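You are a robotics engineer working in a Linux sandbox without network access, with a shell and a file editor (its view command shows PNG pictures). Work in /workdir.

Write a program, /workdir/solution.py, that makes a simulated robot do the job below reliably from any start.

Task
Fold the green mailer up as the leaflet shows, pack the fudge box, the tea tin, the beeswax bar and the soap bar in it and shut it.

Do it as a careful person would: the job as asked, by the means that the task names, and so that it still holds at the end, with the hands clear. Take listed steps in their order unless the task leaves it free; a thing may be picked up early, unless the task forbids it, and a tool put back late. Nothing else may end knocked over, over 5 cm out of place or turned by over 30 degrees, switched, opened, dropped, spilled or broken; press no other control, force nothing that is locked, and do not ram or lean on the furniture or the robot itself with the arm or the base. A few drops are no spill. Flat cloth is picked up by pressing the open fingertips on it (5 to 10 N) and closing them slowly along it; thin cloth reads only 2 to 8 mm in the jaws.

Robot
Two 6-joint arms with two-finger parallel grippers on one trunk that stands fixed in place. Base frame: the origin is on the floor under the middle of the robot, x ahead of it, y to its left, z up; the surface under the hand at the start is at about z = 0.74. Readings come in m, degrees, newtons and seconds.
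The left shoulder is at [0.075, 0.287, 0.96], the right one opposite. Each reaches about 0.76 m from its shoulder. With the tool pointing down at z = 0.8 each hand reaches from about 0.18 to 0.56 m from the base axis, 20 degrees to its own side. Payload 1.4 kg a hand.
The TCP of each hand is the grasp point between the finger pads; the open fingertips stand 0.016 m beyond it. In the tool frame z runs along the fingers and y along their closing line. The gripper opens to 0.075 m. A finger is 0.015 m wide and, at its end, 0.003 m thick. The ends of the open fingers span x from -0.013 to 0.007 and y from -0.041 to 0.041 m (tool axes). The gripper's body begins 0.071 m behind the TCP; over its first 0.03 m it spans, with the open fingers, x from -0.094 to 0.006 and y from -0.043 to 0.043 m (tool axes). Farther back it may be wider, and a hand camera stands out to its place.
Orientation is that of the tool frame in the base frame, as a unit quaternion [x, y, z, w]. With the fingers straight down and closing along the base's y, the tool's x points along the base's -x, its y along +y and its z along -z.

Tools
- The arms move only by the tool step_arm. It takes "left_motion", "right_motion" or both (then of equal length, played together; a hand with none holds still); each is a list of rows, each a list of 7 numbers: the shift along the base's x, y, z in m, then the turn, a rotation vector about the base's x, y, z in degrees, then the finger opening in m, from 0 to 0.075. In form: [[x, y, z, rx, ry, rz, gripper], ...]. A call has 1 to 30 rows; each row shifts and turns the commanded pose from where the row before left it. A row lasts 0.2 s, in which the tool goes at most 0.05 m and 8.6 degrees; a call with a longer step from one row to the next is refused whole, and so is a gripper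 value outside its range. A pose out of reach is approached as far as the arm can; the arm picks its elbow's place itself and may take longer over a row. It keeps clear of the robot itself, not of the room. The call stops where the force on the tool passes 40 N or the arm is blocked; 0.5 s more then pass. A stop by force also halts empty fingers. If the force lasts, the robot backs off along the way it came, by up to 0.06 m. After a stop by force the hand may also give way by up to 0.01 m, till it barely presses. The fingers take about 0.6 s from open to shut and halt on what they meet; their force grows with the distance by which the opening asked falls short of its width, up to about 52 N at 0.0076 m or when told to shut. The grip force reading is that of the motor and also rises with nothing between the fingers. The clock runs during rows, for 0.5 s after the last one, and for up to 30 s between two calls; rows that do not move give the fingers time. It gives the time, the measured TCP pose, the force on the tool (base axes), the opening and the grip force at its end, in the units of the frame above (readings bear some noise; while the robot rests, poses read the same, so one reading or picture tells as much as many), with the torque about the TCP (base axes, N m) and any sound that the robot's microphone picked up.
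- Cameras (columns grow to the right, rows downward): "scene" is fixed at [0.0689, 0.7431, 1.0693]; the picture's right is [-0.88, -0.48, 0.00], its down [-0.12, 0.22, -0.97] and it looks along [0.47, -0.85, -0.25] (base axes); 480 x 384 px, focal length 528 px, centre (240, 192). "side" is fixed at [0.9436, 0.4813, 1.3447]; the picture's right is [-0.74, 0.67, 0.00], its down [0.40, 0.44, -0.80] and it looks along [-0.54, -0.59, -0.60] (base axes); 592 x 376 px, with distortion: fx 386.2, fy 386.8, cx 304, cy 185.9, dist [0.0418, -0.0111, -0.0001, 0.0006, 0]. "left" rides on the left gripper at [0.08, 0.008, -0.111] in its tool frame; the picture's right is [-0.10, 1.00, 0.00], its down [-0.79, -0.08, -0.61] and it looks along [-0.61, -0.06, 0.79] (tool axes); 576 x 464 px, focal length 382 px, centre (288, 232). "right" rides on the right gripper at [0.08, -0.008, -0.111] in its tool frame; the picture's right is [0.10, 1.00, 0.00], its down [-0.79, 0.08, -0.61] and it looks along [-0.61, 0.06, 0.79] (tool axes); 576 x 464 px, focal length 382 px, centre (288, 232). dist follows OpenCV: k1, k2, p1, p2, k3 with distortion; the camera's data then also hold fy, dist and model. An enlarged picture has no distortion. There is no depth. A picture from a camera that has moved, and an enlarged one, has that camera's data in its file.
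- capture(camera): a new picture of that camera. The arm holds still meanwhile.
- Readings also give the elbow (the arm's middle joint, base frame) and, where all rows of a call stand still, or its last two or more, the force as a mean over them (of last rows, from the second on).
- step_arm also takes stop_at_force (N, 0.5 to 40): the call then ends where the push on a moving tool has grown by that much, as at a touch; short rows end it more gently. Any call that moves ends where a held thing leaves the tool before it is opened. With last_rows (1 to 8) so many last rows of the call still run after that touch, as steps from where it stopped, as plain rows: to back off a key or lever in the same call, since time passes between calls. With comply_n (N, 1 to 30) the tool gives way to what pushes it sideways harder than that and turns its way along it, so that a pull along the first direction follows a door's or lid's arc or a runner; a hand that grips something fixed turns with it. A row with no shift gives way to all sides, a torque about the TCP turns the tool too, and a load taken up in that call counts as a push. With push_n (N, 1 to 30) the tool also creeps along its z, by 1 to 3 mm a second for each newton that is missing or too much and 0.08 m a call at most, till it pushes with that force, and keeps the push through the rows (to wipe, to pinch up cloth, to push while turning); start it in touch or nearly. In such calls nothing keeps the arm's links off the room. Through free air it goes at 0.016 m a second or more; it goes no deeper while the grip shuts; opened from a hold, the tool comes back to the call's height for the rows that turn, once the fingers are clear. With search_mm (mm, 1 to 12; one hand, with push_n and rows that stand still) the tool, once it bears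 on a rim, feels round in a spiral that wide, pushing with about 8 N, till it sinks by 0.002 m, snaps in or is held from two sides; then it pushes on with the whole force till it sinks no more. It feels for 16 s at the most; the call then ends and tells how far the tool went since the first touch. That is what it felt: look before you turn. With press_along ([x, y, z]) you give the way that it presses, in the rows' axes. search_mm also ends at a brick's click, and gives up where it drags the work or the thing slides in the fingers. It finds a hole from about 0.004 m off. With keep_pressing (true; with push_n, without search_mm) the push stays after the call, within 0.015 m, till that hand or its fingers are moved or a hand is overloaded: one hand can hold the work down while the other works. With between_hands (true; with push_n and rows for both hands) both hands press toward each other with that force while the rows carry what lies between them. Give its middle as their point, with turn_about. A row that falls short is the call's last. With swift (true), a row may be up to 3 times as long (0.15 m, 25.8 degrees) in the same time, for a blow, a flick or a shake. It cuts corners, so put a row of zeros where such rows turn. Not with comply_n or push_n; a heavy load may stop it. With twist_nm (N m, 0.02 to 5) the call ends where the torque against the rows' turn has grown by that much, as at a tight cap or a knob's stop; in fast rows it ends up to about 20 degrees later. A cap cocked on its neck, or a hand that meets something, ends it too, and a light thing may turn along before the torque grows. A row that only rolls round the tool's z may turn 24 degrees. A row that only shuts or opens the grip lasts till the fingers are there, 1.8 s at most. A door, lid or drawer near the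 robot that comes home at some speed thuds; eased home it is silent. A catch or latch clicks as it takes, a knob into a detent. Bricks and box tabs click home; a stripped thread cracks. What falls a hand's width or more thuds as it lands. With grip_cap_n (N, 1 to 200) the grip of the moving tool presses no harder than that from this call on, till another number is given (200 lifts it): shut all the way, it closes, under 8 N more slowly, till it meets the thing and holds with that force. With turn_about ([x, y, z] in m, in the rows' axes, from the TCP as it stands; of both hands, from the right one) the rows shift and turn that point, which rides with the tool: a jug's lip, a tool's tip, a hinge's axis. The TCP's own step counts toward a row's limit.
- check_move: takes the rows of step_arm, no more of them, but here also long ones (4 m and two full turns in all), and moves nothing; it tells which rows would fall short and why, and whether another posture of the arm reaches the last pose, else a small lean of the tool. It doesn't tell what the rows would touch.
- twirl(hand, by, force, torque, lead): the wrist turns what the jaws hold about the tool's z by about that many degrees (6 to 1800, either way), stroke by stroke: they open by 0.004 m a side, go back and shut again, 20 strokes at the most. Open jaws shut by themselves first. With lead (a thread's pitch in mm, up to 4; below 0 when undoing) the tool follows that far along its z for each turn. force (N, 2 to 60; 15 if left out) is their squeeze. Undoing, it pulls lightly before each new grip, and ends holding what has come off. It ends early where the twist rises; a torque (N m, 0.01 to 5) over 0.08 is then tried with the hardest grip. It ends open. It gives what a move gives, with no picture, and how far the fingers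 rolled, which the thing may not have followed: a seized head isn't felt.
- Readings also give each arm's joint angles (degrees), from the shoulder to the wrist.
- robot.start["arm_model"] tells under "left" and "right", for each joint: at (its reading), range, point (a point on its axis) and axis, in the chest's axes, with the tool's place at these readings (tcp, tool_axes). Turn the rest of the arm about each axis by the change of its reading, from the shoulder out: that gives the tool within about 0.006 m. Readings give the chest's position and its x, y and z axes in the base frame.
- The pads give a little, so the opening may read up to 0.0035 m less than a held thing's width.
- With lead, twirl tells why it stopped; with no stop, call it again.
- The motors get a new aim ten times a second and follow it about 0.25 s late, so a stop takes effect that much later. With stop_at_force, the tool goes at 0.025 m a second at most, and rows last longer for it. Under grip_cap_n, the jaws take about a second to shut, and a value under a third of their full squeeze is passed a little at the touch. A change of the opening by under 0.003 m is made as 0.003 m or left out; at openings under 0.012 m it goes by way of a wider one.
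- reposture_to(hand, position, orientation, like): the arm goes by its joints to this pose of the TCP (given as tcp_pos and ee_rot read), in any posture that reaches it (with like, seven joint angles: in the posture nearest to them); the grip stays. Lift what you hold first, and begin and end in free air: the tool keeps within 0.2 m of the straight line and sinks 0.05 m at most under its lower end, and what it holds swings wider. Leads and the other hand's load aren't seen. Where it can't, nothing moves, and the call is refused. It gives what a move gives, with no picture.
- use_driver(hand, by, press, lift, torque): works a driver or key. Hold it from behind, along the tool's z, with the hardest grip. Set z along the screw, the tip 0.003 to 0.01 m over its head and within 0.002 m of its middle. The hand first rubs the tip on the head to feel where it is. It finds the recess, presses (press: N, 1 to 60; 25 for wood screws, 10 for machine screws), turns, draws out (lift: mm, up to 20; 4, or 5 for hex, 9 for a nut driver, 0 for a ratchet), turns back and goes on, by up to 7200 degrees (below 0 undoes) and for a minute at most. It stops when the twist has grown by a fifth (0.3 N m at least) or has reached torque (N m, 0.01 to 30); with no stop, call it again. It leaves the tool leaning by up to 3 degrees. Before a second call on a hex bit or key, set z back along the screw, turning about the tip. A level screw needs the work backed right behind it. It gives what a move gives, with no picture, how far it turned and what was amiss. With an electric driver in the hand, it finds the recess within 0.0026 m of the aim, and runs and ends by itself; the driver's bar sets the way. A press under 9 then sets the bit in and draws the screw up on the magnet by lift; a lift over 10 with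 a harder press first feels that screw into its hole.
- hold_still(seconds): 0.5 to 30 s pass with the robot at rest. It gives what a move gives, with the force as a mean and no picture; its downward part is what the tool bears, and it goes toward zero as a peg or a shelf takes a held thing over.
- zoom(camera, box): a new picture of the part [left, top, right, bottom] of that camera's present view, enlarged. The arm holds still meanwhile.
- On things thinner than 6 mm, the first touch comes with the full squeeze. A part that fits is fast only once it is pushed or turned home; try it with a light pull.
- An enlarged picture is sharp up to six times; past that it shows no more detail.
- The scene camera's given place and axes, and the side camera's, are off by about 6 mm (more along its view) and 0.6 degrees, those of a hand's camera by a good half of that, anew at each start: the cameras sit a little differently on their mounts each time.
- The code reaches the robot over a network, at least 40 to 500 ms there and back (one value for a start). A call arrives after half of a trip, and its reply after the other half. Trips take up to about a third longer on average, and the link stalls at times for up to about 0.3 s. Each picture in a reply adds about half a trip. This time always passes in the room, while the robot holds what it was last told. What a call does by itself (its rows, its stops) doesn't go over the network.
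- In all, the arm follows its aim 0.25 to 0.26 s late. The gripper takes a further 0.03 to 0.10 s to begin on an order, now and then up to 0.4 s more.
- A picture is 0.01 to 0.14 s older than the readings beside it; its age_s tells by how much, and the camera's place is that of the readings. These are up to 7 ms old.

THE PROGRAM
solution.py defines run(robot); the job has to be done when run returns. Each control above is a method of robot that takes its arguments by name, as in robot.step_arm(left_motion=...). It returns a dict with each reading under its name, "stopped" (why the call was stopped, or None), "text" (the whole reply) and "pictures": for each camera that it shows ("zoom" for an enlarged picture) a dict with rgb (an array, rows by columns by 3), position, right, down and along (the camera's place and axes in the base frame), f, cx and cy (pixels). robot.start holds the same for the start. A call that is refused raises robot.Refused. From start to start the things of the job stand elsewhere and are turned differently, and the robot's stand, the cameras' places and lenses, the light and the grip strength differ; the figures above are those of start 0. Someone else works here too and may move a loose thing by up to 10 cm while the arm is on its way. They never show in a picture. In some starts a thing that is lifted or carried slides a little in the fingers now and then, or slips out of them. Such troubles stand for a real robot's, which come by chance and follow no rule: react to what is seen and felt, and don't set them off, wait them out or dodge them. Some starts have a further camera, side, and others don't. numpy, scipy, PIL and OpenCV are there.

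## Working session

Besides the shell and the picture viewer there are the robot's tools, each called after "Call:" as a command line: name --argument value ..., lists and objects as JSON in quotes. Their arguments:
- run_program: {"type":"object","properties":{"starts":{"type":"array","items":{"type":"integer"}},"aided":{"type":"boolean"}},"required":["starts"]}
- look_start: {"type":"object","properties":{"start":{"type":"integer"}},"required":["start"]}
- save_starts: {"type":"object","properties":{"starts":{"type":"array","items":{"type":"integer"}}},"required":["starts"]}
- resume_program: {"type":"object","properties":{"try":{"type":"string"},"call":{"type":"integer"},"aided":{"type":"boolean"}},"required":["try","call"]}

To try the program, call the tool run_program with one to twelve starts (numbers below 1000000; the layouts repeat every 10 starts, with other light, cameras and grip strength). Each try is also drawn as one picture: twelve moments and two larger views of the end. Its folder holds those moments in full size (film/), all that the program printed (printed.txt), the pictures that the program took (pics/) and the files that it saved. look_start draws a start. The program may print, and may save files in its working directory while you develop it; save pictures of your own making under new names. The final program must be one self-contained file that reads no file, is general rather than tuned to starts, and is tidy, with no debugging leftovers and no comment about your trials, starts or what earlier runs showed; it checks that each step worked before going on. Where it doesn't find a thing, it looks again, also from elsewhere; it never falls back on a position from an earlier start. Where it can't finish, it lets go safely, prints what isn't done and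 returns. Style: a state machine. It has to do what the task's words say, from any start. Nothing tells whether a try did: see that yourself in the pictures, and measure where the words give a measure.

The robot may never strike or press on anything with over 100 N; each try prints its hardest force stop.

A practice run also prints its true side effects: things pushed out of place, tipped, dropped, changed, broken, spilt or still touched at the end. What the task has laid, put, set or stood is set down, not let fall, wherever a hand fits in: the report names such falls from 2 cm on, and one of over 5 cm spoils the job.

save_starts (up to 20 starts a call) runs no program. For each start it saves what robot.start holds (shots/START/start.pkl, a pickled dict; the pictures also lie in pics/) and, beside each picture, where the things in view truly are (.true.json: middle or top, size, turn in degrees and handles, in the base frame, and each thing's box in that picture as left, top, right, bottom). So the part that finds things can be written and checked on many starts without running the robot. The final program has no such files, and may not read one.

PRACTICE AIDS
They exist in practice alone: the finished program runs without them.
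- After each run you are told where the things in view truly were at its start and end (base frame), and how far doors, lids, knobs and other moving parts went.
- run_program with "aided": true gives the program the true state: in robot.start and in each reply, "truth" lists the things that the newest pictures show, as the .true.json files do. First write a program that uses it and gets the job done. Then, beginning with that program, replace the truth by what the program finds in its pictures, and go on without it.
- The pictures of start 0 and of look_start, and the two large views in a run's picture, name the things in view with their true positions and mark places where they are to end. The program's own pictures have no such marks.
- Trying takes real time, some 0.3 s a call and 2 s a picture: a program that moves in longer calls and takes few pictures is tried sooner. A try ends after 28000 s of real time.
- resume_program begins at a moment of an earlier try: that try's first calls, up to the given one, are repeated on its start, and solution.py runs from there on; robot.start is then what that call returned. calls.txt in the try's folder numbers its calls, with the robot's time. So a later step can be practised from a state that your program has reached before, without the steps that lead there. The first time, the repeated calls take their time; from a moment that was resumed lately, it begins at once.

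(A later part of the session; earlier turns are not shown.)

```bash
cd /workdir/dev; cat e_rig.py h_fold.py
```

```text
# ---------------------------------------------------------------- the robot

HIGH = 0.975
JOINT_STEP = np.radians([5, 5, 6, 8, 8, 8])


class Trouble(Exception):
    """A step did not work."""


class Stop:
    """A point on a hand's way: the fingertips' frame, their opening, and the force they should exert."""

    def __init__(self, frame, grip=None, force=(0, 0, 0), torque=(0, 0, 0)):
        self.frame = Frame(frame.origin, frame.axes * [1, np.sign(np.linalg.det(frame.axes)), 1])
        self.grip, self.load = grip, np.r_[force, torque].astype(float)


def raised(stop, height):
    return Stop(stop.frame.shifted(height * Z), stop.grip)


def withdrawn(stop, length):
    return Stop(stop.frame @ Frame((0, 0, -length)), stop.grip)


class Rig:
    """Moves the arms by their true fingertip frames, and takes pictures with corrected cameras."""

    def __init__(self, robot):
        self.robot = robot
        self.arms = {name: Arm(name, robot.start) for name in SIDE}
        self.left, self.right = self.arms.values()
        self.fixed = {name: {k: v for k, v in picture.items() if k != "rgb"} | {"size": picture["rgb"].shape[1::-1]}
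                      for name, picture in robot.start["pictures"].items() if name not in SIDE}
        self.corrections = {name: np.zeros(6) for name in self.fixed}
        self.clicks, self.table_colours = 0, {}

    def other(self, arm):
        return self.right if arm is self.left else self.left

    def absorb(self, reply):
        self.clicks += sum(line.count("click") for line in reply["text"].splitlines() if line.startswith("heard"))
        for arm in self.arms.values():
            arm.read(reply)

    def row(self, arm, angles, grip, load):
        """The row that takes the arm's command on to a new aim."""
        arm.sense = np.clip(arm.sense + (angles - arm.wanted) / 0.004, -1, 1)
        arm.wanted, arm.grip, arm.load = angles, grip, load
        jacobian = arm.jacobian(arm.wanted)[1]
        command = arm.wanted + arm.trim + arm.drag * arm.sense + jacobian.T @ arm.load / STIFFNESS
        arm.command = np.clip(command, arm.range[:, 0] + 0.005, arm.range[:, 1] - 0.005)
        frame = arm.chain(arm.command)[0]
        step = (frame @ TIP.inverse()).minus(arm.sent @ TIP.inverse())
        arm.sent = frame
        return np.r_[step[:3], np.degrees(step[3:]), arm.grip]

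    def send(self, aims, **options):
        """Take the arms through their aims (joint angles, opening, load), a row each; tells how many were passed."""
        rows, origin = {arm.name + "_motion": [] for arm in aims}, []
        for count, together in enumerate(zip(*aims.values())):
            steps = [self.row(arm, *aim) for arm, aim in zip(aims, together)]
            parts = int(max(max(np.linalg.norm(s[:3]) / 0.048, np.linalg.norm(s[3:6]) / 8.4) for s in steps)) + 1
            origin += [count] * parts
            for motion, step in zip(rows.values(), steps):
                motion += [[*map(float, step[:6] / parts), float(step[6])]] * parts
        for i in range(0, len(origin), 30):
            reply = self.robot.step_arm(**{name: motion[i:i + 30] for name, motion in rows.items()}, **options)
            self.absorb(reply)
            if "left the tool" in (reply["stopped"] or "") and all(arm.grip > 0 or arm.gap > 0.0008 for arm in aims):
                for arm in self.arms.values():
                    arm.sent = arm.reading
                return origin[min(i + int(re.search(r"\d+", reply["stopped"])[0]), len(origin)) - 1]
            if reply["stopped"] or "out of reach" in reply["text"]:
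                for arm in self.arms.values() if reply["stopped"] else aims:
                    arm.lose_track()
                raise Trouble(f"the arm stopped short: {reply['stopped'] or 'out of reach'}")
        return origin[-1] + 1

    def move(self, ways, speed=0.15, rest=1, **options):
        """Take each arm through its stops; the arms pass their stops together. `speed` is in m/s."""
        ways = {arm: way if isinstance(way, list) else [way] for arm, way in ways.items()}
        plans = {arm: [] for arm in ways}
        lasts = {arm: Stop(arm.goal, arm.grip, *arm.load.reshape(2, 3)) for arm in ways}
        for stops in zip(*ways.values()):
            count = 1
            for last, stop in zip(lasts.values(), stops):
                step = stop.frame.minus(last.frame)
                length = max(np.linalg.norm(step[:3]), 0.2 * np.linalg.norm(step[3:]), 0.003 * np.linalg.norm(stop.load - last.load))
                length = max(length, abs(stop.grip - last.grip) / 2 if stop.grip and last.grip else 0)
                count = max(count, int(np.ceil(length / (0.2 * speed) - 0.05)))
            for arm, stop in zip(ways, stops):
                last, plan = lasts[arm], plans[arm]
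                grip = last.grip if stop.grip is None else stop.grip
                for share in np.arange(1, count + 1) / count:
                    load = last.load + share * (stop.load - last.load)
                    q, miss = arm.angles_for(last.frame.blend(stop.frame, share), plan[-1][0] if plan else None, load)
                    if miss > 0.012 and share == 1:
                        raise Trouble(f"the {arm.name} hand cannot reach {stop.frame.origin.round(3)}")
                    plan.append((q, last.grip + share * (grip - last.grip) if grip and last.grip else grip, load))
                lasts[arm] = Stop(stop.frame, grip, *stop.load.reshape(2, 3))
        self.play(plans, rest, **options)

    def travel(self, stops, rest=0):
        """Swing each arm to a stop through free air, joint by joint."""
        ends = {arm: arm.posture(stop.frame) for arm, stop in stops.items()}
        if any(miss > 0.008 for _, miss in ends.values()):
            raise Trouble("a hand cannot reach its place")
        count = 1 + int(max(np.abs((q - arm.wanted) / JOINT_STEP).max() for arm, (q, _) in ends.items()))
        self.play({arm: [(q, arm.grip if stops[arm].grip is None else stops[arm].grip, np.zeros(6))
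                         for q in arm.sweep(end, count)] for arm, (end, _) in ends.items()}, rest)

    def play(self, plans, rest, **options):
        """Run through each arm's aims and stay for `rest` rows; go on where open fingers have merely lost touch."""
        plans = {arm: plan + plan[-1:] * rest for arm, plan in plans.items()}
        for _ in range(4):
            total, passed = len(next(iter(plans.values()))), self.send(plans, **options)
            if passed == total:
                return
            plans = {arm: plans.get(arm, [(arm.wanted, arm.grip, arm.load)] * total)[passed:] for arm in self.arms.values()}
        raise Trouble("the fingers keep losing touch")

    def resume(self, arm):
        """In free air: give the arm its place outright, so that later steps start from a known command."""
        arm.sent = arm.chain(arm.wanted)[0]
        tcp = arm.sent @ TIP.inverse()
        self.absorb(self.robot.reposture_to(
            hand=arm.name, position=tcp.origin.tolist(), orientation=Rotation.from_matrix(tcp.axes).as_quat().tolist(),
            like=np.degrees(np.insert(arm.wanted, 2, 0)).tolist()))

    def settle(self, *arms, within=0.001):
        """In free air: correct the commands till the fingertips are where they are wanted."""
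        def miss(arm):
            step = arm.tip.minus(arm.goal)
            return max(np.linalg.norm(step[:3]), np.linalg.norm(step[3:]) / 15)

        before = {arm: (arm.trim.copy(), arm.drag.copy()) for arm in arms}
        for _ in range(4):
            astray = [arm for arm in arms if miss(arm) > within]
            if not astray:
                return
            for arm in astray:
                arm.learn()
            self.play({arm: [(arm.wanted, arm.grip, arm.load)] for arm in astray}, 1)
        if max(map(miss, arms)) > 0.006:
            for arm in arms:
                arm.trim, arm.drag = before[arm]
            raise Trouble("something is in the way of a hand")

    def back_off(self):
        """Unload and open the low hands, and draw them out and up."""
        spots = {arm: Stop(arm.tip if arm.load.any() else arm.goal, np.clip(arm.gap + 0.008, 0.03, OPEN))
                 for arm in self.arms.values() if arm.goal.origin[2] < HIGH - 0.005 or arm.gap < 0.02}
        if spots:
            self.move(spots, 0.1, rest=3, grip_cap_n=200)
        for arm, spot in spots.items():
            out = withdrawn(spot, 0.05)
            for stop in (out, raised(out, np.clip(HIGH - out.frame.origin[2], 0, 0.08))):
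                with suppress(Trouble):
                    self.move({arm: stop}, 0.1, rest=0)

    def look(self, arm):
        """A view from the arm's own camera; it notes the joints, for learning the arm's errors."""
        picture = self.robot.capture(camera=arm.name)["pictures"][arm.name]
        arm.q = arm.solve(camera_frame(picture) @ arm.mount.inverse(), arm.q)[0]
        view = View(picture, arm.tip @ arm.true_mount(arm.error), (0.0015, np.radians(0.3)))
        view.q, view.lag, view.gap = arm.q.copy(), arm.command - arm.q, arm.gap
        view.hide(arm.tip @ finger_hulls(arm.gap), 16)
        view.hide(self.other(arm).hulls(), 6)
        if arm.name not in self.table_colours:
            self.table_colours[arm.name] = view.lightest_wood()
        view.table_colour = self.table_colours[arm.name]
        return view

    def watch(self, name, points=None):
        """A view from a fixed camera, enlarged to hold `points`."""
        camera = self.fixed[name]
        frame = camera_frame(camera).nudged(self.corrections[name])
        box = np.r_[0, 0, camera["size"]]
        if points is not None:
            local = frame.inverse() @ points
            pixels = local[:, :2] / np.maximum(local[:, 2:], 0.05) * camera["f"] + [camera["cx"], camera["cy"]]
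            low, high = np.maximum(pixels.min(0) - 8, 0), np.minimum(pixels.max(0) + 8, camera["size"])
            if (high - low > 20).all():
                box = np.r_[low, high]
        picture = self.robot.zoom(camera=name, box=[int(b) for b in box])["pictures"]["zoom"]
        view = View(picture, frame, (0.001, np.radians(0.1)))
        view.hide(self.left.hulls() + self.right.hulls(), 6)
        return view


# ---------------------------------------------------------------- folding
# Poses are given in mm and degrees for the right hand, and are mirrored for the left one.

WORKPLACE = Frame((0.38, 0, TABLE), turn(Z, -90))


def posed(mailer, arm, x, y, z, heading, lean, bank):
    """A fingertip frame in the mailer's frame; heading 0 is toward the lid."""
    s = -arm.side
    return mailer.frame @ Frame(vec(s * x, y, z) * MM, aim(90 + s * heading, lean, s * bank))


def by_finger(frame, side, gap):
    """The frame that puts the finger on tool side `side` where `frame` is."""
    return frame @ Frame((0, -side * gap / 2, 0))


def pinching(mailer, arm, angle, along, out, lean, grip, moment=0.0, down=0.0):
    """A pinch on the front wall, which stands at `angle`; it turns the wall with `moment` and presses its crease down."""
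    flap = mailer.flap("front", angle)
    frame = flap @ Frame((-arm.side * along * MM, out * MM, 0), turn(X, -90) @ aim(90 - 90 * arm.side, lean))
    axis = np.cross(*flap.axes.T[1:])
    lever = flap.origin - frame.origin
    return Stop(frame, grip, -down * Z, moment * axis + np.cross(lever - axis * (lever @ axis), -down * Z))


def loaded(frame, grip, force, moments):
    """A stop that exerts `force`, and the least torque with which each of the flaps' creases gets its moment."""
    axes = np.array([np.cross(*flap.axes.T[1:]) for flap, _ in moments])
    missing = [moment - axis @ np.cross(frame.origin - flap.origin, force) for axis, (flap, moment) in zip(axes, moments)]
    return Stop(frame, grip, force, np.linalg.lstsq(axes, missing, rcond=None)[0])


# How an ear is pinched to overfold its wall: the place on it, the tool's slant, the ear's angle by the wall's.
EAR_GRIPS = {"front": ((37, 25), 39, ([52, 75, 95, 120, 145, 162], [30, 10, -2, -13, -26, -42])),
             "back": ((38, 41), 31, ([25, 50, 70, 92, 120, 152], [66, 60, 30, -8, -14, -17]))}


# The hand's heading, lean and bank while it pushes an ear, by the ear's angle.
EAR_PUSHES = {"front": ([-8, 70, 145], [(-72, 0, 30), (-69, -21, 23), (-63, -32, 20)]),
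              "back": ([25, 85, 145], [(-4, -12, 52), (-11, 22, 54), (-10, 41, 35)])}


# The way of the finger that rolls an inner wall: the roll, its reach along the wall, the hand's bank, its offset, its force.
ROLL = [(62, 38, 42, 3, 1.7), (85, 38, 30, 2, 2), (105, 38, 20, 2, 2.3), (122, 38, 12, 1, 2.5), (138, 46, 8, 1, 2.7),
        (152, 54, 5, 0, 2.5), (162, 56, 3, 0, 1.5)]


def ear_pinch(mailer, arm, wall, grip, moment=0.0, down=0.0, bend=None):
    (up, out), slant, bends = EAR_GRIPS[wall]
    name, side = f"{arm.name} {wall} ear", mailer.flap(wall)
    angle = np.degrees(np.arctan2(side.axes[2, 1], side.axes[2, 2]))
    bend = np.interp(angle, *bends) if bend is None else bend
    ear = mailer.flap(name, bend)
    frame = ear @ Frame((up * MM, out * MM, 0), turn(X, -90) @ turn(Y, slant) @ aim(0))
    inward = -unit(mailer.flap(wall, 0).axes[:, 1] * (X + Y))
    push = min(down * np.interp(angle, [110, 135], [0.2, 0]), moment / (up * MM)) * inward - down * Z
    stop = loaded(frame, grip, push, [(side, moment), (ear, np.sign(bend) * resistance("ear", abs(bend)) * (down > 0))])
    stop.mailer = mailer.bent({name: bend})
    return stop


class Folder:
    """The hands' work on the mailer, and what is known of its state."""

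    def __init__(self, rig, mailer):
        self.rig, self.mailer = rig, mailer

    def lookout(self, arm):
        return Stop(Frame((0.33, arm.side * 0.27, HIGH), aim(-arm.side * 70, 14)), OPEN)

    def observe(self, doubts=(), cameras=SIDE, rocking=False):
        rig = self.rig
        views = [rig.look(rig.arms[name]) if name in SIDE else rig.watch(name, self.mailer.corners()) for name in cameras]
        self.mailer, share = refit(views, self.mailer, doubts, rocking)
        return share

    def stand_back(self):
        self.rig.travel({arm: self.lookout(arm) for arm in self.rig.arms.values()}, rest=3)

    def survey(self, doubts=(), cameras=SIDE, rocking=False):
        self.stand_back()
        return self.observe(doubts, cameras, rocking)

    def hold(self, arm, x, y, heading, lean, bank, force=20, over=0.07):
        """Press the mailer on the table with the shut fingertips."""
        frame = posed(self.mailer.rocked(0), arm, x, y, 3, heading, lean, bank) @ Frame((-0.006 * np.sign(lean), 0, 0))
        spot = Stop(frame, SHUT)
        self.rig.travel({arm: raised(spot, over)})
        self.rig.move({arm: raised(spot, 0.01)}, 0.15)
        self.rig.settle(arm, within=0.003)
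        self.rig.move({arm: Stop(frame, SHUT, -2 * Z)}, 0.03)
        self.rig.move({arm: Stop(frame, SHUT, -force * Z)}, 0.08)

    def let_go(self, arm, height=0.07):
        spot = Stop(arm.goal)
        self.rig.move({arm: [spot, raised(spot, 0.01), raised(spot, height)]}, 0.15, rest=0)
< truncated lines 292-364 >
...     self.let_go(rig.left)
        rig.move({rig.left: self.lookout(rig.left)}, 0.25)
        rig.move({arm: [lifted(12, 52, lift), pinch(62, 30, SHUT, 0.35, 5)]}, 0.1)
        rig.move({arm: [pinch(angle, 30, SHUT, min(0.8, angle / 120), min(16, angle / 6)) for angle in np.linspace(70, most, 6)]}, 0.1, rest=2)
        rest = most - 46
        rig.move({arm: [pinch(rest + 25, 30, SHUT, 0.45, 12), pinch(rest + 10, 30, SHUT, 0.2, 7), pinch(rest, 30, SHUT, 0, 2)]}, 0.1)
        rig.move({arm: pinch(rest, 30, 0.04)}, 0.1, rest=3)
        rig.move({arm: [pinch(rest, 90, 0.04), raised(pinch(rest, 90, 0.04), 0.06)]}, 0.15, rest=0)
        self.mailer = mailer.bent({"front": rest, "back": springback(lift) - 7})

    def take_front_ears(self):
        rig, mailer, spots = self.rig, self.mailer, {}
        for arm in rig.arms.values():
            frame, ear = ear_pinch(mailer, arm, "front", OPEN).frame, mailer.flap(arm.name + " front ear")
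            spots[arm] = Stop(frame.shifted(ear.axes[:, 2] * (ear.axes[:, 2] @ (ear.origin - frame.origin))), 0.05)
        rig.travel({arm: raised(withdrawn(spot, 0.05), 0.03) for arm, spot in spots.items()})
        rig.move({arm: withdrawn(spot, 0.045) for arm, spot in spots.items()}, 0.2, rest=2)
        rig.settle(*spots, within=0.003)
        rig.move(spots, 0.08)
        rig.move({arm: ear_pinch(mailer, arm, "front", SHUT) for arm in spots}, 0.05, rest=4)

    def take_back_ears(self):
        """Squeeze the two ears by their edges so that they bend up, then pinch them."""
        rig, mailer, arms = self.rig, self.mailer, self.rig.arms.values()
        bias = {arm: np.zeros(3) for arm in arms}

        def scoop(arm, bend, off=0.0, force=0.0, gap=0.06, down=0.0):
            name, pinch = arm.name + " back ear", ear_pinch(mailer, arm, "back", gap)
            inward, axes = pinch.mailer.flap(name).axes[:, 2], pinch.frame.axes
            low, edge = (mailer.flap(name, angle) @ vec(0.04, 0.061 + off, -CARD / 2) for angle in (0, bend))
            depth = min((low[2] - TABLE - 0.002) / -axes[2, 2], 0.02)
            stop = Stop(Frame(edge + gap / 2 * inward + depth * axes[:, 2] + bias[arm], axes), gap,
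                        -force * mailer.flap(name, 0).axes[:, 1] - down * Z)
            stop.mailer = mailer.bent({name: bend})
            return stop

        rig.travel({arm: Stop(scoop(arm, 0, 0.02).frame.shifted(vec(-0.04, 0, 0.05)), 0.06) for arm in arms})
        rig.move({arm: raised(scoop(arm, 0, 0.012), 0.012) for arm in arms}, 0.1, rest=2)
        rig.settle(*arms, within=0.002)
        rig.move({arm: [scoop(arm, 0, 0.01), scoop(arm, 0, 0.01, down=3)] for arm in arms}, 0.04, rest=2)
        bias = {arm: (arm.tip.origin - arm.goal.origin) * Z for arm in arms}
        rig.move({arm: [scoop(arm, 0, 0.01, down=1), scoop(arm, 0, 0, 1, down=1), scoop(arm, 0, 0, 3, down=1)] for arm in arms}, 0.05)
        rig.move({arm: [scoop(arm, bend, 0, 3) for bend in (10, 20, 30)] for arm in arms}, 0.08)
        rig.move({arm: [scoop(arm, bend, 0, 2.5) for bend in (38, 46, 54)] for arm in arms}, 0.06)
        rig.move({arm: scoop(arm, 62, 0, 2, 0.014) for arm in arms}, 0.03)
        rig.move({arm: ear_pinch(mailer, arm, "back", 0.014, down=1) for arm in arms}, 0.04, rest=2)
        rig.move({arm: ear_pinch(mailer, arm, "back", SHUT) for arm in arms}, 0.05, rest=3)

    def overfold(self, wall, start, most=156):
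        """With both ears pinched: fold a wall nearly flat, so that it springs back to upright."""
        rig, mailer, arms = self.rig, self.mailer.rocked(0), self.rig.arms.values()
        before, rest = mailer.angles[wall] / 0.565 + 8, 88 if wall == "front" else 94
        downs = [2, 5, 10, 14, 15] if wall == "front" else [1, 2, 3, 8, 14]
        placed = Mailer(WORKPLACE, mailer.angles)

        def pinch(arm, angle, before, rock=0, firm=1.0):
            down = 0 if rock else np.interp(angle, [23, 60, 90, 120, 162], downs) * firm
            stop = ear_pinch(mailer.rocked(rock).bent({wall: angle}), arm, wall, SHUT, resistance(wall, angle, before) / 2, down)
            if wall == "back" and before < 150:
                stop.frame = stop.frame.shifted(np.interp(angle, [60, 80, 105, 125], [0, 0.012, 0.012, 0]) * Z)
            return stop

        for way in (*start, [(0, 105), (0, 120)], [(0, 135), (0, 145)], [(0, most)]):
            rig.move({arm: [pinch(arm, angle, before, rock) for rock, angle in way] for arm in arms}, 0.1, rest=2)
            mailer = placed if way is start[0] and wall == "back" else mailer
        rig.move({arm: [pinch(arm, angle, 164) for angle in (148, 135, 120, 105)] + [pinch(arm, rest, 164, firm=0.3)] for arm in arms}, 0.1, rest=2)
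        mailer = placed
        rig.move({arm: pinch(arm, rest, 164, firm=0.05) for arm in arms}, 0.05, rest=2)
        self.mailer = mailer.bent({wall: 88})
        if wall == "back":
            rig.move({arm: [ear_pinch(mailer.bent({wall: 78}), arm, wall, SHUT, bend=bend) for bend in (10, 35, 60, 30)] for arm in arms}, 0.12)
            self.mailer = mailer.bent({wall: 84, "left back ear": 28, "right back ear": 28})
        self.drop_ears()

    def drop_ears(self):
        spots = {arm: Stop(arm.goal, 0.03) for arm in self.rig.arms.values()}
        self.rig.move(spots, 0.05, rest=3)
        self.rig.move({arm: [withdrawn(spot, 0.045), raised(withdrawn(spot, 0.05), 0.04)] for arm, spot in spots.items()}, 0.1, rest=0)

    def raise_front(self):
        self.take_front_ears()
        self.overfold("front", [[(max(-self.mailer.tilt, 0) / 2, 75), (0, 82), (0, 92)]])

    def raise_back(self):
        self.take_back_ears()
        self.overfold("back", [[(0, 35), (0, 50)], [(0, 60), (0, 70)], [(0, 81), (0, 92)]])

    def fold_ear(self, arm, wall, most=145):
        """Push an ear round with the shut fingertips, so far that it stays turned in."""
        rig, mailer, name = self.rig, self.mailer.rocked(0), f"{arm.name} {wall} ear"
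        angles, attitudes = EAR_PUSHES[wall]

        def push(angle, off=0.0, before=0):
            flap, attitude = mailer.flap(name, angle), [np.interp(angle, angles, v) for v in zip(*attitudes)]
            frame = Frame(flap @ vec(0.026, 0.047, -0.006 - off), posed(mailer, arm, 0, 0, 0, *attitude).axes)
            stop = Stop(frame, SHUT, (off == 0) * 0.4 * resistance("ear", angle, before) / 0.047 * flap.axes[:, 2])
            stop.mailer = mailer.bent({name: angle})
            return stop

        now, rest = mailer.angles[name], springback(most)
        rig.travel({arm: raised(withdrawn(push(now, 0.015), 0.06), 0.03)})
        rig.move({arm: withdrawn(push(now, 0.012), 0.04)}, 0.15, rest=2)
        rig.settle(arm, within=0.003)
        rig.move({arm: push(now, 0.008)}, 0.08)
        for part in np.linspace(now, most, 9).reshape(3, 3):
            rig.move({arm: [push(angle, before=now / 0.565 + 8) for angle in part]}, 0.1)
        rig.move({arm: [push(angle, before=most) for angle in np.linspace(most, rest, 5)] + [push(rest - 5, 0.01)]}, 0.1)
        rig.move({arm: raised(withdrawn(push(rest - 5, 0.012), 0.06), 0.05)}, 0.15, rest=0)
        self.mailer = mailer.bent({name: rest})

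    def fold_ears(self, arm, walls):
        other = self.rig.other(arm)
        self.hold(other, 38, 8, 90, 25, -10, 18, 0.1)
        for wall in walls:
            self.fold_ear(arm, wall)
        self.rig.travel({arm: self.lookout(arm)})
        self.let_go(other, 0.1)

    def curled(self, arm, outer, roll):
        """The mailer with an outer wall at an angle, and its inner wall rolled over it by another."""
        top = np.interp(roll, [0, 20, 110, 180], [0, 10, 100, 90])
        return self.mailer.rocked(0).bent({arm.name + " outer": outer, arm.name + " top": top, arm.name + " inner": roll - top})

    def rolling(self, arm, outer, roll, reach=45, bank=45.0, off=0.0, force=0.0, tilt=0.0, along=-8, clear=5):
        """One fingertip `reach` along a side flap's inner wall, on its outer face; the other stays `clear` of the outer wall."""
        mailer = self.curled(arm, outer, roll).rocked(tilt)
        flap, axes = mailer.flap(arm.name + " inner"), mailer.flap(arm.name + " outer", 0).axes @ turn(X, -bank)
        tip, push = flap @ vec(along * MM, reach * MM, -CARD / 2 - off * MM), force * flap.axes[:, 2]
        gap = max(SIDE_X + CARD / 2 + clear * MM - abs((mailer.frame.inverse() @ tip)[0]), 0) / np.cos(np.radians(bank))
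        frame = Frame(tip + gap / 2 * axes[:, 1], axes @ aim(0, 24))
        stop = Stop(frame, gap, push, np.cross(tip - frame.origin, push))
        stop.mailer = mailer
        return stop

    def front_pinch(self, arm, grip, angle=85, tilt=0.0, down=0.0):
        stop = pinching(self.mailer.rocked(tilt), arm, angle, 55, 38, 25, grip, 0.012 * down * (angle > 88), down)
        stop.mailer = self.mailer.rocked(tilt).bent({"front": angle})
        return stop

    def raise_side(self, arm, tilt=25):
        """Tilt the mailer by its front wall with the other hand, put a finger under the side flap and swing that up."""
        rig, other = self.rig, self.rig.other(arm)

        def under(reach, off, outer=0, tilt=tilt, along=-25):
            return self.rolling(arm, outer, outer, reach, off=off, tilt=tilt, along=along)

        def held(angle=85, tilt=0.0, down=0.0):
            return self.front_pinch(other, SHUT, angle, tilt, down)

        ready = self.front_pinch(other, 0.04, self.mailer.angles["front"])
        rig.travel({other: raised(withdrawn(ready, 0.045), 0.03), arm: raised(under(95, 0), 0.06)})
        rig.move({other: withdrawn(ready, 0.04), arm: under(90, 8)}, 0.15, rest=2)
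        rig.settle(other, arm, within=0.003)
        rig.move({other: ready}, 0.1)
        rig.move({other: Stop(ready.frame, SHUT)}, rest=4)
        rig.move({other: [held(86, tilt / 2), held(87, tilt)]}, 0.08, rest=2)
        rig.move({arm: [under(75, 28), under(40, 28)]}, 0.08)
        rig.move({other: [held(86, tilt / 2), held(), held(down=10)],
                  arm: [under(39, 22, 6, tilt / 2, -20), under(37, 15, 12, 0, -15), under(37, 12, 14, 0, -15)]}, 0.06, rest=2)
        rig.move({arm: [self.rolling(arm, outer, 16, 35, off=4, force=1.2) for outer in (30, 45)]}, 0.08)
        rig.move({other: [held(88, down=11), held(91, down=12)],
                  arm: [self.rolling(arm, outer, 16, 38, off=4, force=1.2) for outer in (60, 75)]}, 0.08)
        rig.move({arm: self.rolling(arm, 87, 18, 38, off=3, force=1.2)}, 0.08)
        self.mailer = self.mailer.bent({"front": 89})

    def lower_side(self, arm):
        """Let a side flap sink back; it stays off the table."""
        rig = self.rig
        rig.move({arm: [self.rolling(arm, 65, 10, 44, off=4), self.rolling(arm, 45, 5, 44, off=6), self.rolling(arm, 30, 0, 50, off=12),
                        self.rolling(arm, 30, 0, 85, off=15)]}, 0.1, rest=0)
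        self.mailer = self.curled(arm, 38, 5)

    def back_pinch(self, arm, grip, wall=92, ear=90, down=0.0, clear=False):
        mailer = self.mailer.rocked(0).bent({"back": wall, arm.name + " back ear": ear})
        frame = mailer.flap(arm.name + " back ear") @ Frame((0.039, 0.046, 0), turn(X, -90) @ turn(Y, 52) @ aim(0))
        stop = loaded(frame, grip, -down * Z, [(mailer.flap("back"), 0.03)]) if clear else Stop(frame, grip, -down * Z)
        stop.mailer = mailer
        return stop

    def hold_back_wall(self, arm):
        """Pull the back wall upright by an ear, and press that ear on the floor."""
        rig, wall, ear = self.rig, self.mailer.angles["back"], self.mailer.angles[arm.name + " back ear"]
        ready = self.back_pinch(arm, 0.04, wall, ear)
        rig.travel({arm: raised(withdrawn(ready, 0.05), 0.02)})
        rig.move({arm: withdrawn(ready, 0.04)}, 0.15, rest=2)
        rig.settle(arm, within=0.003)
        rig.move({arm: ready}, 0.1)
        rig.move({arm: Stop(ready.frame, SHUT)}, rest=4)
        rig.move({arm: [self.back_pinch(arm, SHUT, (wall + 90) / 2, (ear + 90) / 2, 1), self.back_pinch(arm, SHUT, down=2),
                        self.back_pinch(arm, SHUT, down=12)]}, 0.08, rest=2)
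        self.mailer = self.mailer.bent({"back": 88, arm.name + " back ear": 90})

    def begin_roll(self, arm):
        """Swing the outer wall up against the ears and start the inner wall over it."""
        self.rig.move({arm: [self.rolling(arm, outer, roll, 38, 45, 3, force) for outer, roll, force in
                             ((50, 10, 0.7), (70, 16, 1), (88, 22, 1.2), (90, 42, 1.4))]}, 0.08)

    def end_roll(self, arm):
        """Roll the inner wall down, squeeze the double wall at its foot, and stroke the tabs into their slots."""
        rig = self.rig
        rig.move({arm: [self.rolling(arm, 90, *pose) for pose in ROLL]}, 0.08)
        foot, clicks = self.rolling(arm, 90, 176, 56, 0).frame, rig.clicks
        for _ in range(3):
            rig.move({arm: Stop(foot, SHUT)}, rest=4, grip_cap_n=200)
            rig.move({arm: Stop(foot, SHUT)}, rest=2, grip_cap_n=10)
            rig.move({arm: [Stop(foot.shifted(-0.002 * Z), SHUT, -18 * Z)] * 3 + [Stop(foot, SHUT)]})
            if rig.clicks >= clicks + 2:
                break
        rig.move({arm: Stop(foot, 0.03)}, rest=2, grip_cap_n=200)
        rig.move({arm: withdrawn(Stop(foot, 0.03), 0.075)}, 0.12, rest=0)
        self.mailer = self.curled(arm, 90, 180).bent({f"{arm.name} {wall} ear": 90 for wall in ("front", "back")})
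        return rig.clicks >= clicks + 2

    def release(self, arm):
        """Unload a pinch, open it and draw the hand out."""
        spot = arm.goal
        self.rig.move({arm: Stop(spot, SHUT)}, rest=2)
        self.rig.move({arm: Stop(spot, 0.03)}, rest=3)
        self.rig.move({arm: raised(withdrawn(Stop(spot, 0.03), 0.045), 0.025)}, 0.15, rest=0)

    def roll_side(self, arm):
        """Raise a side's outer wall, roll its inner wall in and lock it; tells whether both tabs clicked."""
        rig, other = self.rig, self.rig.other(arm)
        if self.mailer.angles[other.name + " inner"] > 60:
            self.raise_side(arm)
            rig.move({arm: self.rolling(arm, 90, 42, 38, 45, 3, 1.4), other: self.front_pinch(other, SHUT, 89, down=10)}, 0.08)
        else:
            if self.mailer.angles[arm.name + " outer"] < 25:
                self.raise_side(arm)
                self.lower_side(arm)
                self.release(other)
                self.survey((arm.name + " outer", "front", "back"))
            self.hold_back_wall(other)
            outer = self.mailer.angles[arm.name + " outer"] - 3
            rig.travel({arm: raised(self.rolling(arm, outer, 0, 85, off=15), 0.03)})
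            rig.move({arm: [self.rolling(arm, outer, 0, 80, off=15), self.rolling(arm, outer, 0, 38, off=13)]}, 0.1, rest=2)
            self.begin_roll(arm)
            rig.move({other: self.back_pinch(other, SHUT, 88, down=5, clear=True)}, 0.08)
        locked = self.end_roll(arm)
        self.release(other)
        return locked
```

```bash
cd /workdir/dev; sed -n 88,175p h_fold.py
```

```text
        """Press the mailer on the table with the shut fingertips."""
        frame = posed(self.mailer.rocked(0), arm, x, y, 3, heading, lean, bank) @ Frame((-0.006 * np.sign(lean), 0, 0))
        spot = Stop(frame, SHUT)
        self.rig.travel({arm: raised(spot, over)})
        self.rig.move({arm: raised(spot, 0.01)}, 0.15)
        self.rig.settle(arm, within=0.003)
        self.rig.move({arm: Stop(frame, SHUT, -2 * Z)}, 0.03)
        self.rig.move({arm: Stop(frame, SHUT, -force * Z)}, 0.08)

    def let_go(self, arm, height=0.07):
        spot = Stop(arm.goal)
        self.rig.move({arm: [spot, raised(spot, 0.01), raised(spot, height)]}, 0.15, rest=0)

    def lift_front(self, under):
        """Swing the floor up by the front edge, which then stays in the air.

        With `under` the finger tries to get below the edge, as it can where that is raised or juts over the table.
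        """
        rig, arm, mailer, start = self.rig, self.rig.right, self.mailer.rocked(0), max(self.mailer.tilt, 0)
        hinge, along, bias = mailer.frame @ vec(0.062, BACK_Y, 0), mailer.frame.axes[:, 0], np.zeros(3)

        def edge(angle, off=0.0, inward=0.0, lift=0.0, down=0.0):
            flap = mailer.rocked(angle).bent({"front": max(0.4 * min(angle, 15), mailer.angles["front"])}).flap("front")
            point = flap @ vec(0.062, WALL + off, -CARD / 2)
            radial = unit(point - hinge)
            axes = mailer.flap("front", 0).axes @ turn(X, -14 if under else min(1.2 * angle, 14) - 3.5) @ aim(180)
            force = -inward * (radial + 0.3 * along) + lift * np.cross(radial, along) - down * Z
            return Stop(by_finger(Frame(point + bias + 0.007 * under * axes[:, 2], axes), -1, OPEN), OPEN, force)

        rig.move({arm: [raised(edge(start, 0.008), height) for height in (0.05, 0.014)]}, 0.15, rest=3)
        rig.settle(arm, within=0.002)
        if under:
            rig.move({arm: edge(start, 0.008)}, 0.04, rest=2)
            under = arm.tip.origin[2] < arm.goal.origin[2] + 0.003
        if under:
            rig.move({arm: [edge(start), edge(start, 0, 5)]}, 0.06)
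        else:
            start = 0
            rig.move({arm: edge(0, 0.006, down=2)}, 0.03)
            bias = (arm.tip.origin - arm.goal.origin) * Z
            rig.move({arm: [edge(0, -0.002, down=1.5), edge(0, 0, 5, down=2), edge(0, 0, 5, down=15), edge(0, 0, 8, down=15)]}, 0.06)
        inward = 6 if under else 8
        rig.move({arm: [edge(angle, 0, inward, 2.4 * min(1, angle / 14)) for angle in np.linspace(start, 36, 8)]}, 0.1)
        rig.move({arm: [edge(30, 0, inward, 1.2), edge(25, 0, inward, 1.2), edge(19, 0, 5), edge(18), edge(18, 0.012)]}, 0.08)
        self.mailer = mailer.rocked(10).bent({"back": 10})

    def beside_front(self, height):
        """The open hand, slanted for pinching the front wall, with its lower finger just beyond the edge."""
        mailer = self.mailer.rocked(0)
        axes = pinching(mailer, self.rig.right, 70, 65, 0, 33, OPEN).frame.axes
        return Stop(by_finger(Frame(mailer.frame @ vec(0.065, FRONT_Y - WALL - 0.011, height), axes), 1, OPEN), OPEN)

    def start_front(self):
        """Hold the back wall down, get the front edge off the table and fold the front wall as far as one hand can."""
        rig = self.rig
        self.hold(rig.left, 50, 109, 90, 35, 0)
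        for under in (True, True, False, True, None):
            rig.move({rig.right: self.beside_front(0.07)}, 0.2, rest=3)
            self.observe((), ("right", "scene"), rocking=True)
            if (self.mailer.flap("front") @ vec(0, WALL, 0))[2] > TABLE + 0.025:
                return self.fold_front()
            if under is not None:
                self.lift_front(under)
        raise Trouble("the front edge does not come up")

    def fold_front(self, lift=62, most=130):
        """Pinch the front wall, crease the back wall by swinging the floor up, then overfold the front wall."""
        rig, arm = self.rig, self.rig.right
        mailer = self.mailer.rocked(0)

        def pinch(angle, out, grip, moment=0.0, down=0.0):
            return pinching(mailer, arm, angle, 65, out, 33, grip, moment, down)

        def lifted(tilt, angle=45, most=0):
            state, moment = mailer.rocked(tilt), resistance("front", angle, 62)
            force = state.frame.axes @ vec(0, 3 * (not most), (resistance("back", tilt, most) - moment) / (2 * BACK_Y))
            return loaded(pinching(state, arm, angle, 65, 30, 33, SHUT).frame, SHUT, force, [(state.flap("front"), moment)])

        rig.move({arm: [self.beside_front(0.04), self.beside_front(0.012)]}, 0.1)
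        rig.settle(arm, within=0.002)
        rig.move({arm: [pinch(62, 30, 0.06), pinch(62, 30, 0.025)]}, 0.08)
        rig.move({arm: pinch(62, 30, SHUT, 0.35, 5)}, 0.08, rest=3)
        rig.move({arm: [lifted(20, 55), lifted(35, 48), lifted(48), lifted(lift)]}, 0.1, rest=2)
        rig.move({arm: [lifted(45, most=lift), lifted(springback(lift), most=lift)]}, 0.1)
        self.let_go(rig.left)
        rig.move({rig.left: self.lookout(rig.left)}, 0.25)
        rig.move({arm: [lifted(12, 52, lift), pinch(62, 30, SHUT, 0.35, 5)]}, 0.1)
        rig.move({arm: [pinch(angle, 30, SHUT, min(0.8, angle / 120), min(16, angle / 6)) for angle in np.linspace(70, most, 6)]}, 0.1, rest=2)
```

```bash
cd /workdir; ./lv 088 162 215 230; ls runs/088*/ | head -60; cat lg lv
```

```text
== start_front @162 t=288
 [163] .hold travel l | 395 -20 742 -90.0 
 [164] .hold l [-45.2 109.8 15.7] m[0 1 -1] r0 g0.0 F2 | 395 -20 742 -90.0 
 [165] .hold l [-46.5 106.6 6.8] m[-1 -3 0] r1 g0.0 P[1 1 -3] F6 | 395 -20 742 -90.0 
 [166] .hold l [-43.4 106.7 5.7] m[1 -3 -1] r1 g0.0 P[0 0 -20] F22 | 395 -20 742 -90.0 
 [167] .start_front r [66.3 -103.4 82.1] m[1 2 -1] r0 g74.6 F2 | 395 -20 742 -90.0 
 see 386 -12 -90 t0 err [-9 8] -0 sh 0.88 
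 [170] .lift_front r [60.8 -97.3 17.3] m[-1 2 1] r0 g74.6 F2 | 395 -20 742 -90.0 
 [172] .lift_front r [61.9 -99.9 1.6] m[0 0 -1] r0 g74.6 F2 | 395 -20 742 -90.0 
 [173] .lift_front r [60.5 -89.2 1.7] m[-1 2 -1] r1 g75.0 P[-2 4 1] F8 | 395 -20 742 -90.0 
 [174] .lift_front r [58.5 -46.4 122.7] m[-3 4 0] r1 g74.8 P[-1 5 -1] F4 | 409 -21 782 -90.0 t37 back=37 front=6
 [175] .lift_front r [60.8 -91.5 74.3] m[-1 0 0] r0 g74.6 F4 | 397 -21 754 -90.0 t11 back=11
 [176] .start_front r [63.2 -103.9 84.9] m[-2 2 2] r1 g74.6 F4 | 397 -21 754 -90.0 t11 back=11
 see 387 -13 -90 t11 err [-10 8] -0 sh 0.85 back=11
 [179] .fold_front r [65.2 -106.4 24.4] m[0 -1 0] r0 g74.6 F3 | 397 -21 754 -90.0 t11 back=11
 [180] stopped in row 5 (right hand): the held thing left the tool (reset) [0.0, 0.5, 0.7] [0.6, -0.2, -0.2]
 [181] stopped in row 1 (right hand): the held thing left the tool (reset) [-0.8, 1.1, -0.2] [-1.1, 0.7, 0.1]
!! start front: the arm stopped short: stopped in row 1 (right hand): the
== start_front @181 t=325
 [182] .back_off l [-45.5 107.4 7.2] m[0 -1 0] r0 g30.0 F4 ; r [65. -82. 26.7] m[0 0 0] r0 g32.6 F3 | 402 -20 753 -90.0 t10 back=10 front=14
 [183] .back_off l [-74. 107. 47.2] m[0 -2 -1] r1 g30.0 F8 | 402 -20 753 -90.0 t10 front=14 back=10
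 [184] .back_off l [-74.8 106.1 124.9] m[-1 -3 -3] r1 g30.0 F3 | 402 -20 753 -90.0 t10 front=14 back=10
 [185] .back_off r [91.7 -102.4 64.8] m[-1 -1 1] r0 g32.5 F4 | 400 -26 756 -89.0 t13 front=11 back=13
 [186] .back_off r [93.5 -104.4 143.6] m[1 -3 0] r0 g32.5 F4 | 400 -26 756 -89.0 t13 front=11 back=13
 [187] .stand_back travel lr | 400 -26 756 -89.0 t13 front=11
 [190] .stand_back travel lr | 400 -26 756 -89.0 t13 front=11
 see 393 -19 -89 t13 err [-7 7] -0 sh 0.81 front=10 back=13
 [193] .hold travel l | 400 -26 756 -89.0 t13 back=13 front=11
 [194] .hold l [-46.7 107.6 17.6] m[-2 -1 1] r0 g0.0 F2 | 400 -26 756 -89.0 t13 back=13
 [195] .hold l [-47.4 103.6 6.6] m[-2 -6 0] r1 g0.0 P[1 1 -3] F9 | 400 -26 756 -89.0 t13 back=12
 [196] .hold l [-44.6 103.8 5.6] m[0 -6 -1] r1 g0.0 P[0 1 -20] F22 | 400 -26 756 -89.0 t12 back=12
 [197] .start_front r [64.8 -104.3 82.5] m[0 1 0] r0 g75.0 F3 | 399 -26 755 -89.0 t12 back=12 front=11
 see 390 -19 -90 t12 err [-9 7] -1 sh 0.82 front=10 back=12
 [200] .fold_front r [66.1 -105.4 24.4] m[1 0 0] r0 g75.0 F4 | 399 -26 755 -89.0 t11 back=11 front=11
 [201] stopped in row 5 (right hand): the held thing left the tool (reset) [-0.3, 0.6, 1.9] [-0.3, 0.9, 0.3]
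 [202] .fold_front r [65.7 -81.8 27.4] m[1 -1 0] r1 g24.1 F4 | 400 -26 752 -89.0 t9 back=9 front=26
 [203] .fold_front r [62.8 -73.8 32.4] m[-2 7 4] r2 g5.7 P[1 -2 -3] F3 | 399 -26 748 -89.0 t6 back=6 front=49
 [204] .fold_front r [64.8 22.7 144.3] m[0 10 -3] r3 g2.0 P[0 2 0] F7 | 439 -25 803 -90.0 t67 back=67 front=37 Louter=2 Router=2
 [205] .fold_front r [64.1 -43.6 99.8] m[-1 12 2] r3 g2.1 P[2 -4 2] F11 | 411 -25 781 -90.0 t36 back=35 front=37 Router=2 Louter=2
 [206] .let_go l [-46.2 103.2 68.4] m[-2 -10 -8] r2 g0.0 F2 | 401 -29 779 -90.0 t34 front=42 back=34
 [207] .fold_front l [-292. -63. 226.5] m[-3 -7 -8] r2 g74.9 F4 | 400 -29 779 -90.0 t34 front=42 back=33
 [208] .fold_front r [68. -88.9 22.5] m[3 -8 -5] r3 g2.1 P[0 2 -6] F10 | 380 -32 741 -90.0 front=65 back=25
 [209] .fold_front r [69.7 -64.9 18. ] m[5 -18 -6] r5 g2.1 P[2 5 -13] F14 | 381 -31 741 -90.0 front=135 back=25
 [210] .fold_front r [67.5 -74.7 28.7] m[3 -5 -3] r1 g2.0 P[0 1 -2] F4 | 388 -29 744 -90.0 t3 front=83 back=25
 [211] .fold_front r [68.3 -73.5 30.2] m[3 -4 -1] r1 g40.0 F2 | 390 -29 742 -90.0 front=70 back=25
 [212] .fold_front r [67.8 -77.3 151. ] m[3 -1 0] r0 g40.0 F4 | 390 -29 742 -90.0 front=70 back=25
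 [213] .stand_back travel lr | 390 -29 742 -90.0 
 see 384 -21 -90 t0 err [-6 8] -0 sh 0.86 front=69 back=25
STOPPED at start_front
c_162.pkl
c_181.pkl
c_215.pkl
calls.txt
film
film.png
log.txt
o_169_0.png
o_169_1.png
o_178_0.png
o_178_1.png
o_192_0.png
o_192_1.png
o_199_0.png
o_199_1.png
o_215_0.png
o_215_1.png
pics
printed.txt
solution.py
v_169.pkl
v_178.pkl
v_192.pkl
v_199.pkl
v_215.pkl
#!/bin/sh
# brief log of a run: lg [pattern] [width]
for d in $(ls -d /workdir/runs/${1:-$(ls /workdir/runs | tail -1 | cut -c1-3)}*); do echo "# $(basename $d)"; grep -v '^  \[[0-9]*\] \.\|stops so far' $d/log.txt | sed 's/  */ /g' | cut -c1-${2:-200}; done
#!/bin/sh
# full log between two calls: lv pattern from to [width]
d=$(ls -d /workdir/runs/$1* | tail -1); awk -v a=$2 -v b=$3 '{ if (match($0,/[\[@][0-9]+[\] ]/) && RSTART<22 && $0 !~ /^ (loc|put|scan|see)/) n=substr($0,RSTART+1,RLENGTH-2)+0; if (n>=a && n<=b) print }' $d/log.txt | sed 's/  */ /g; s/\[ /[/g' | cut -c1-${4:-220}
```

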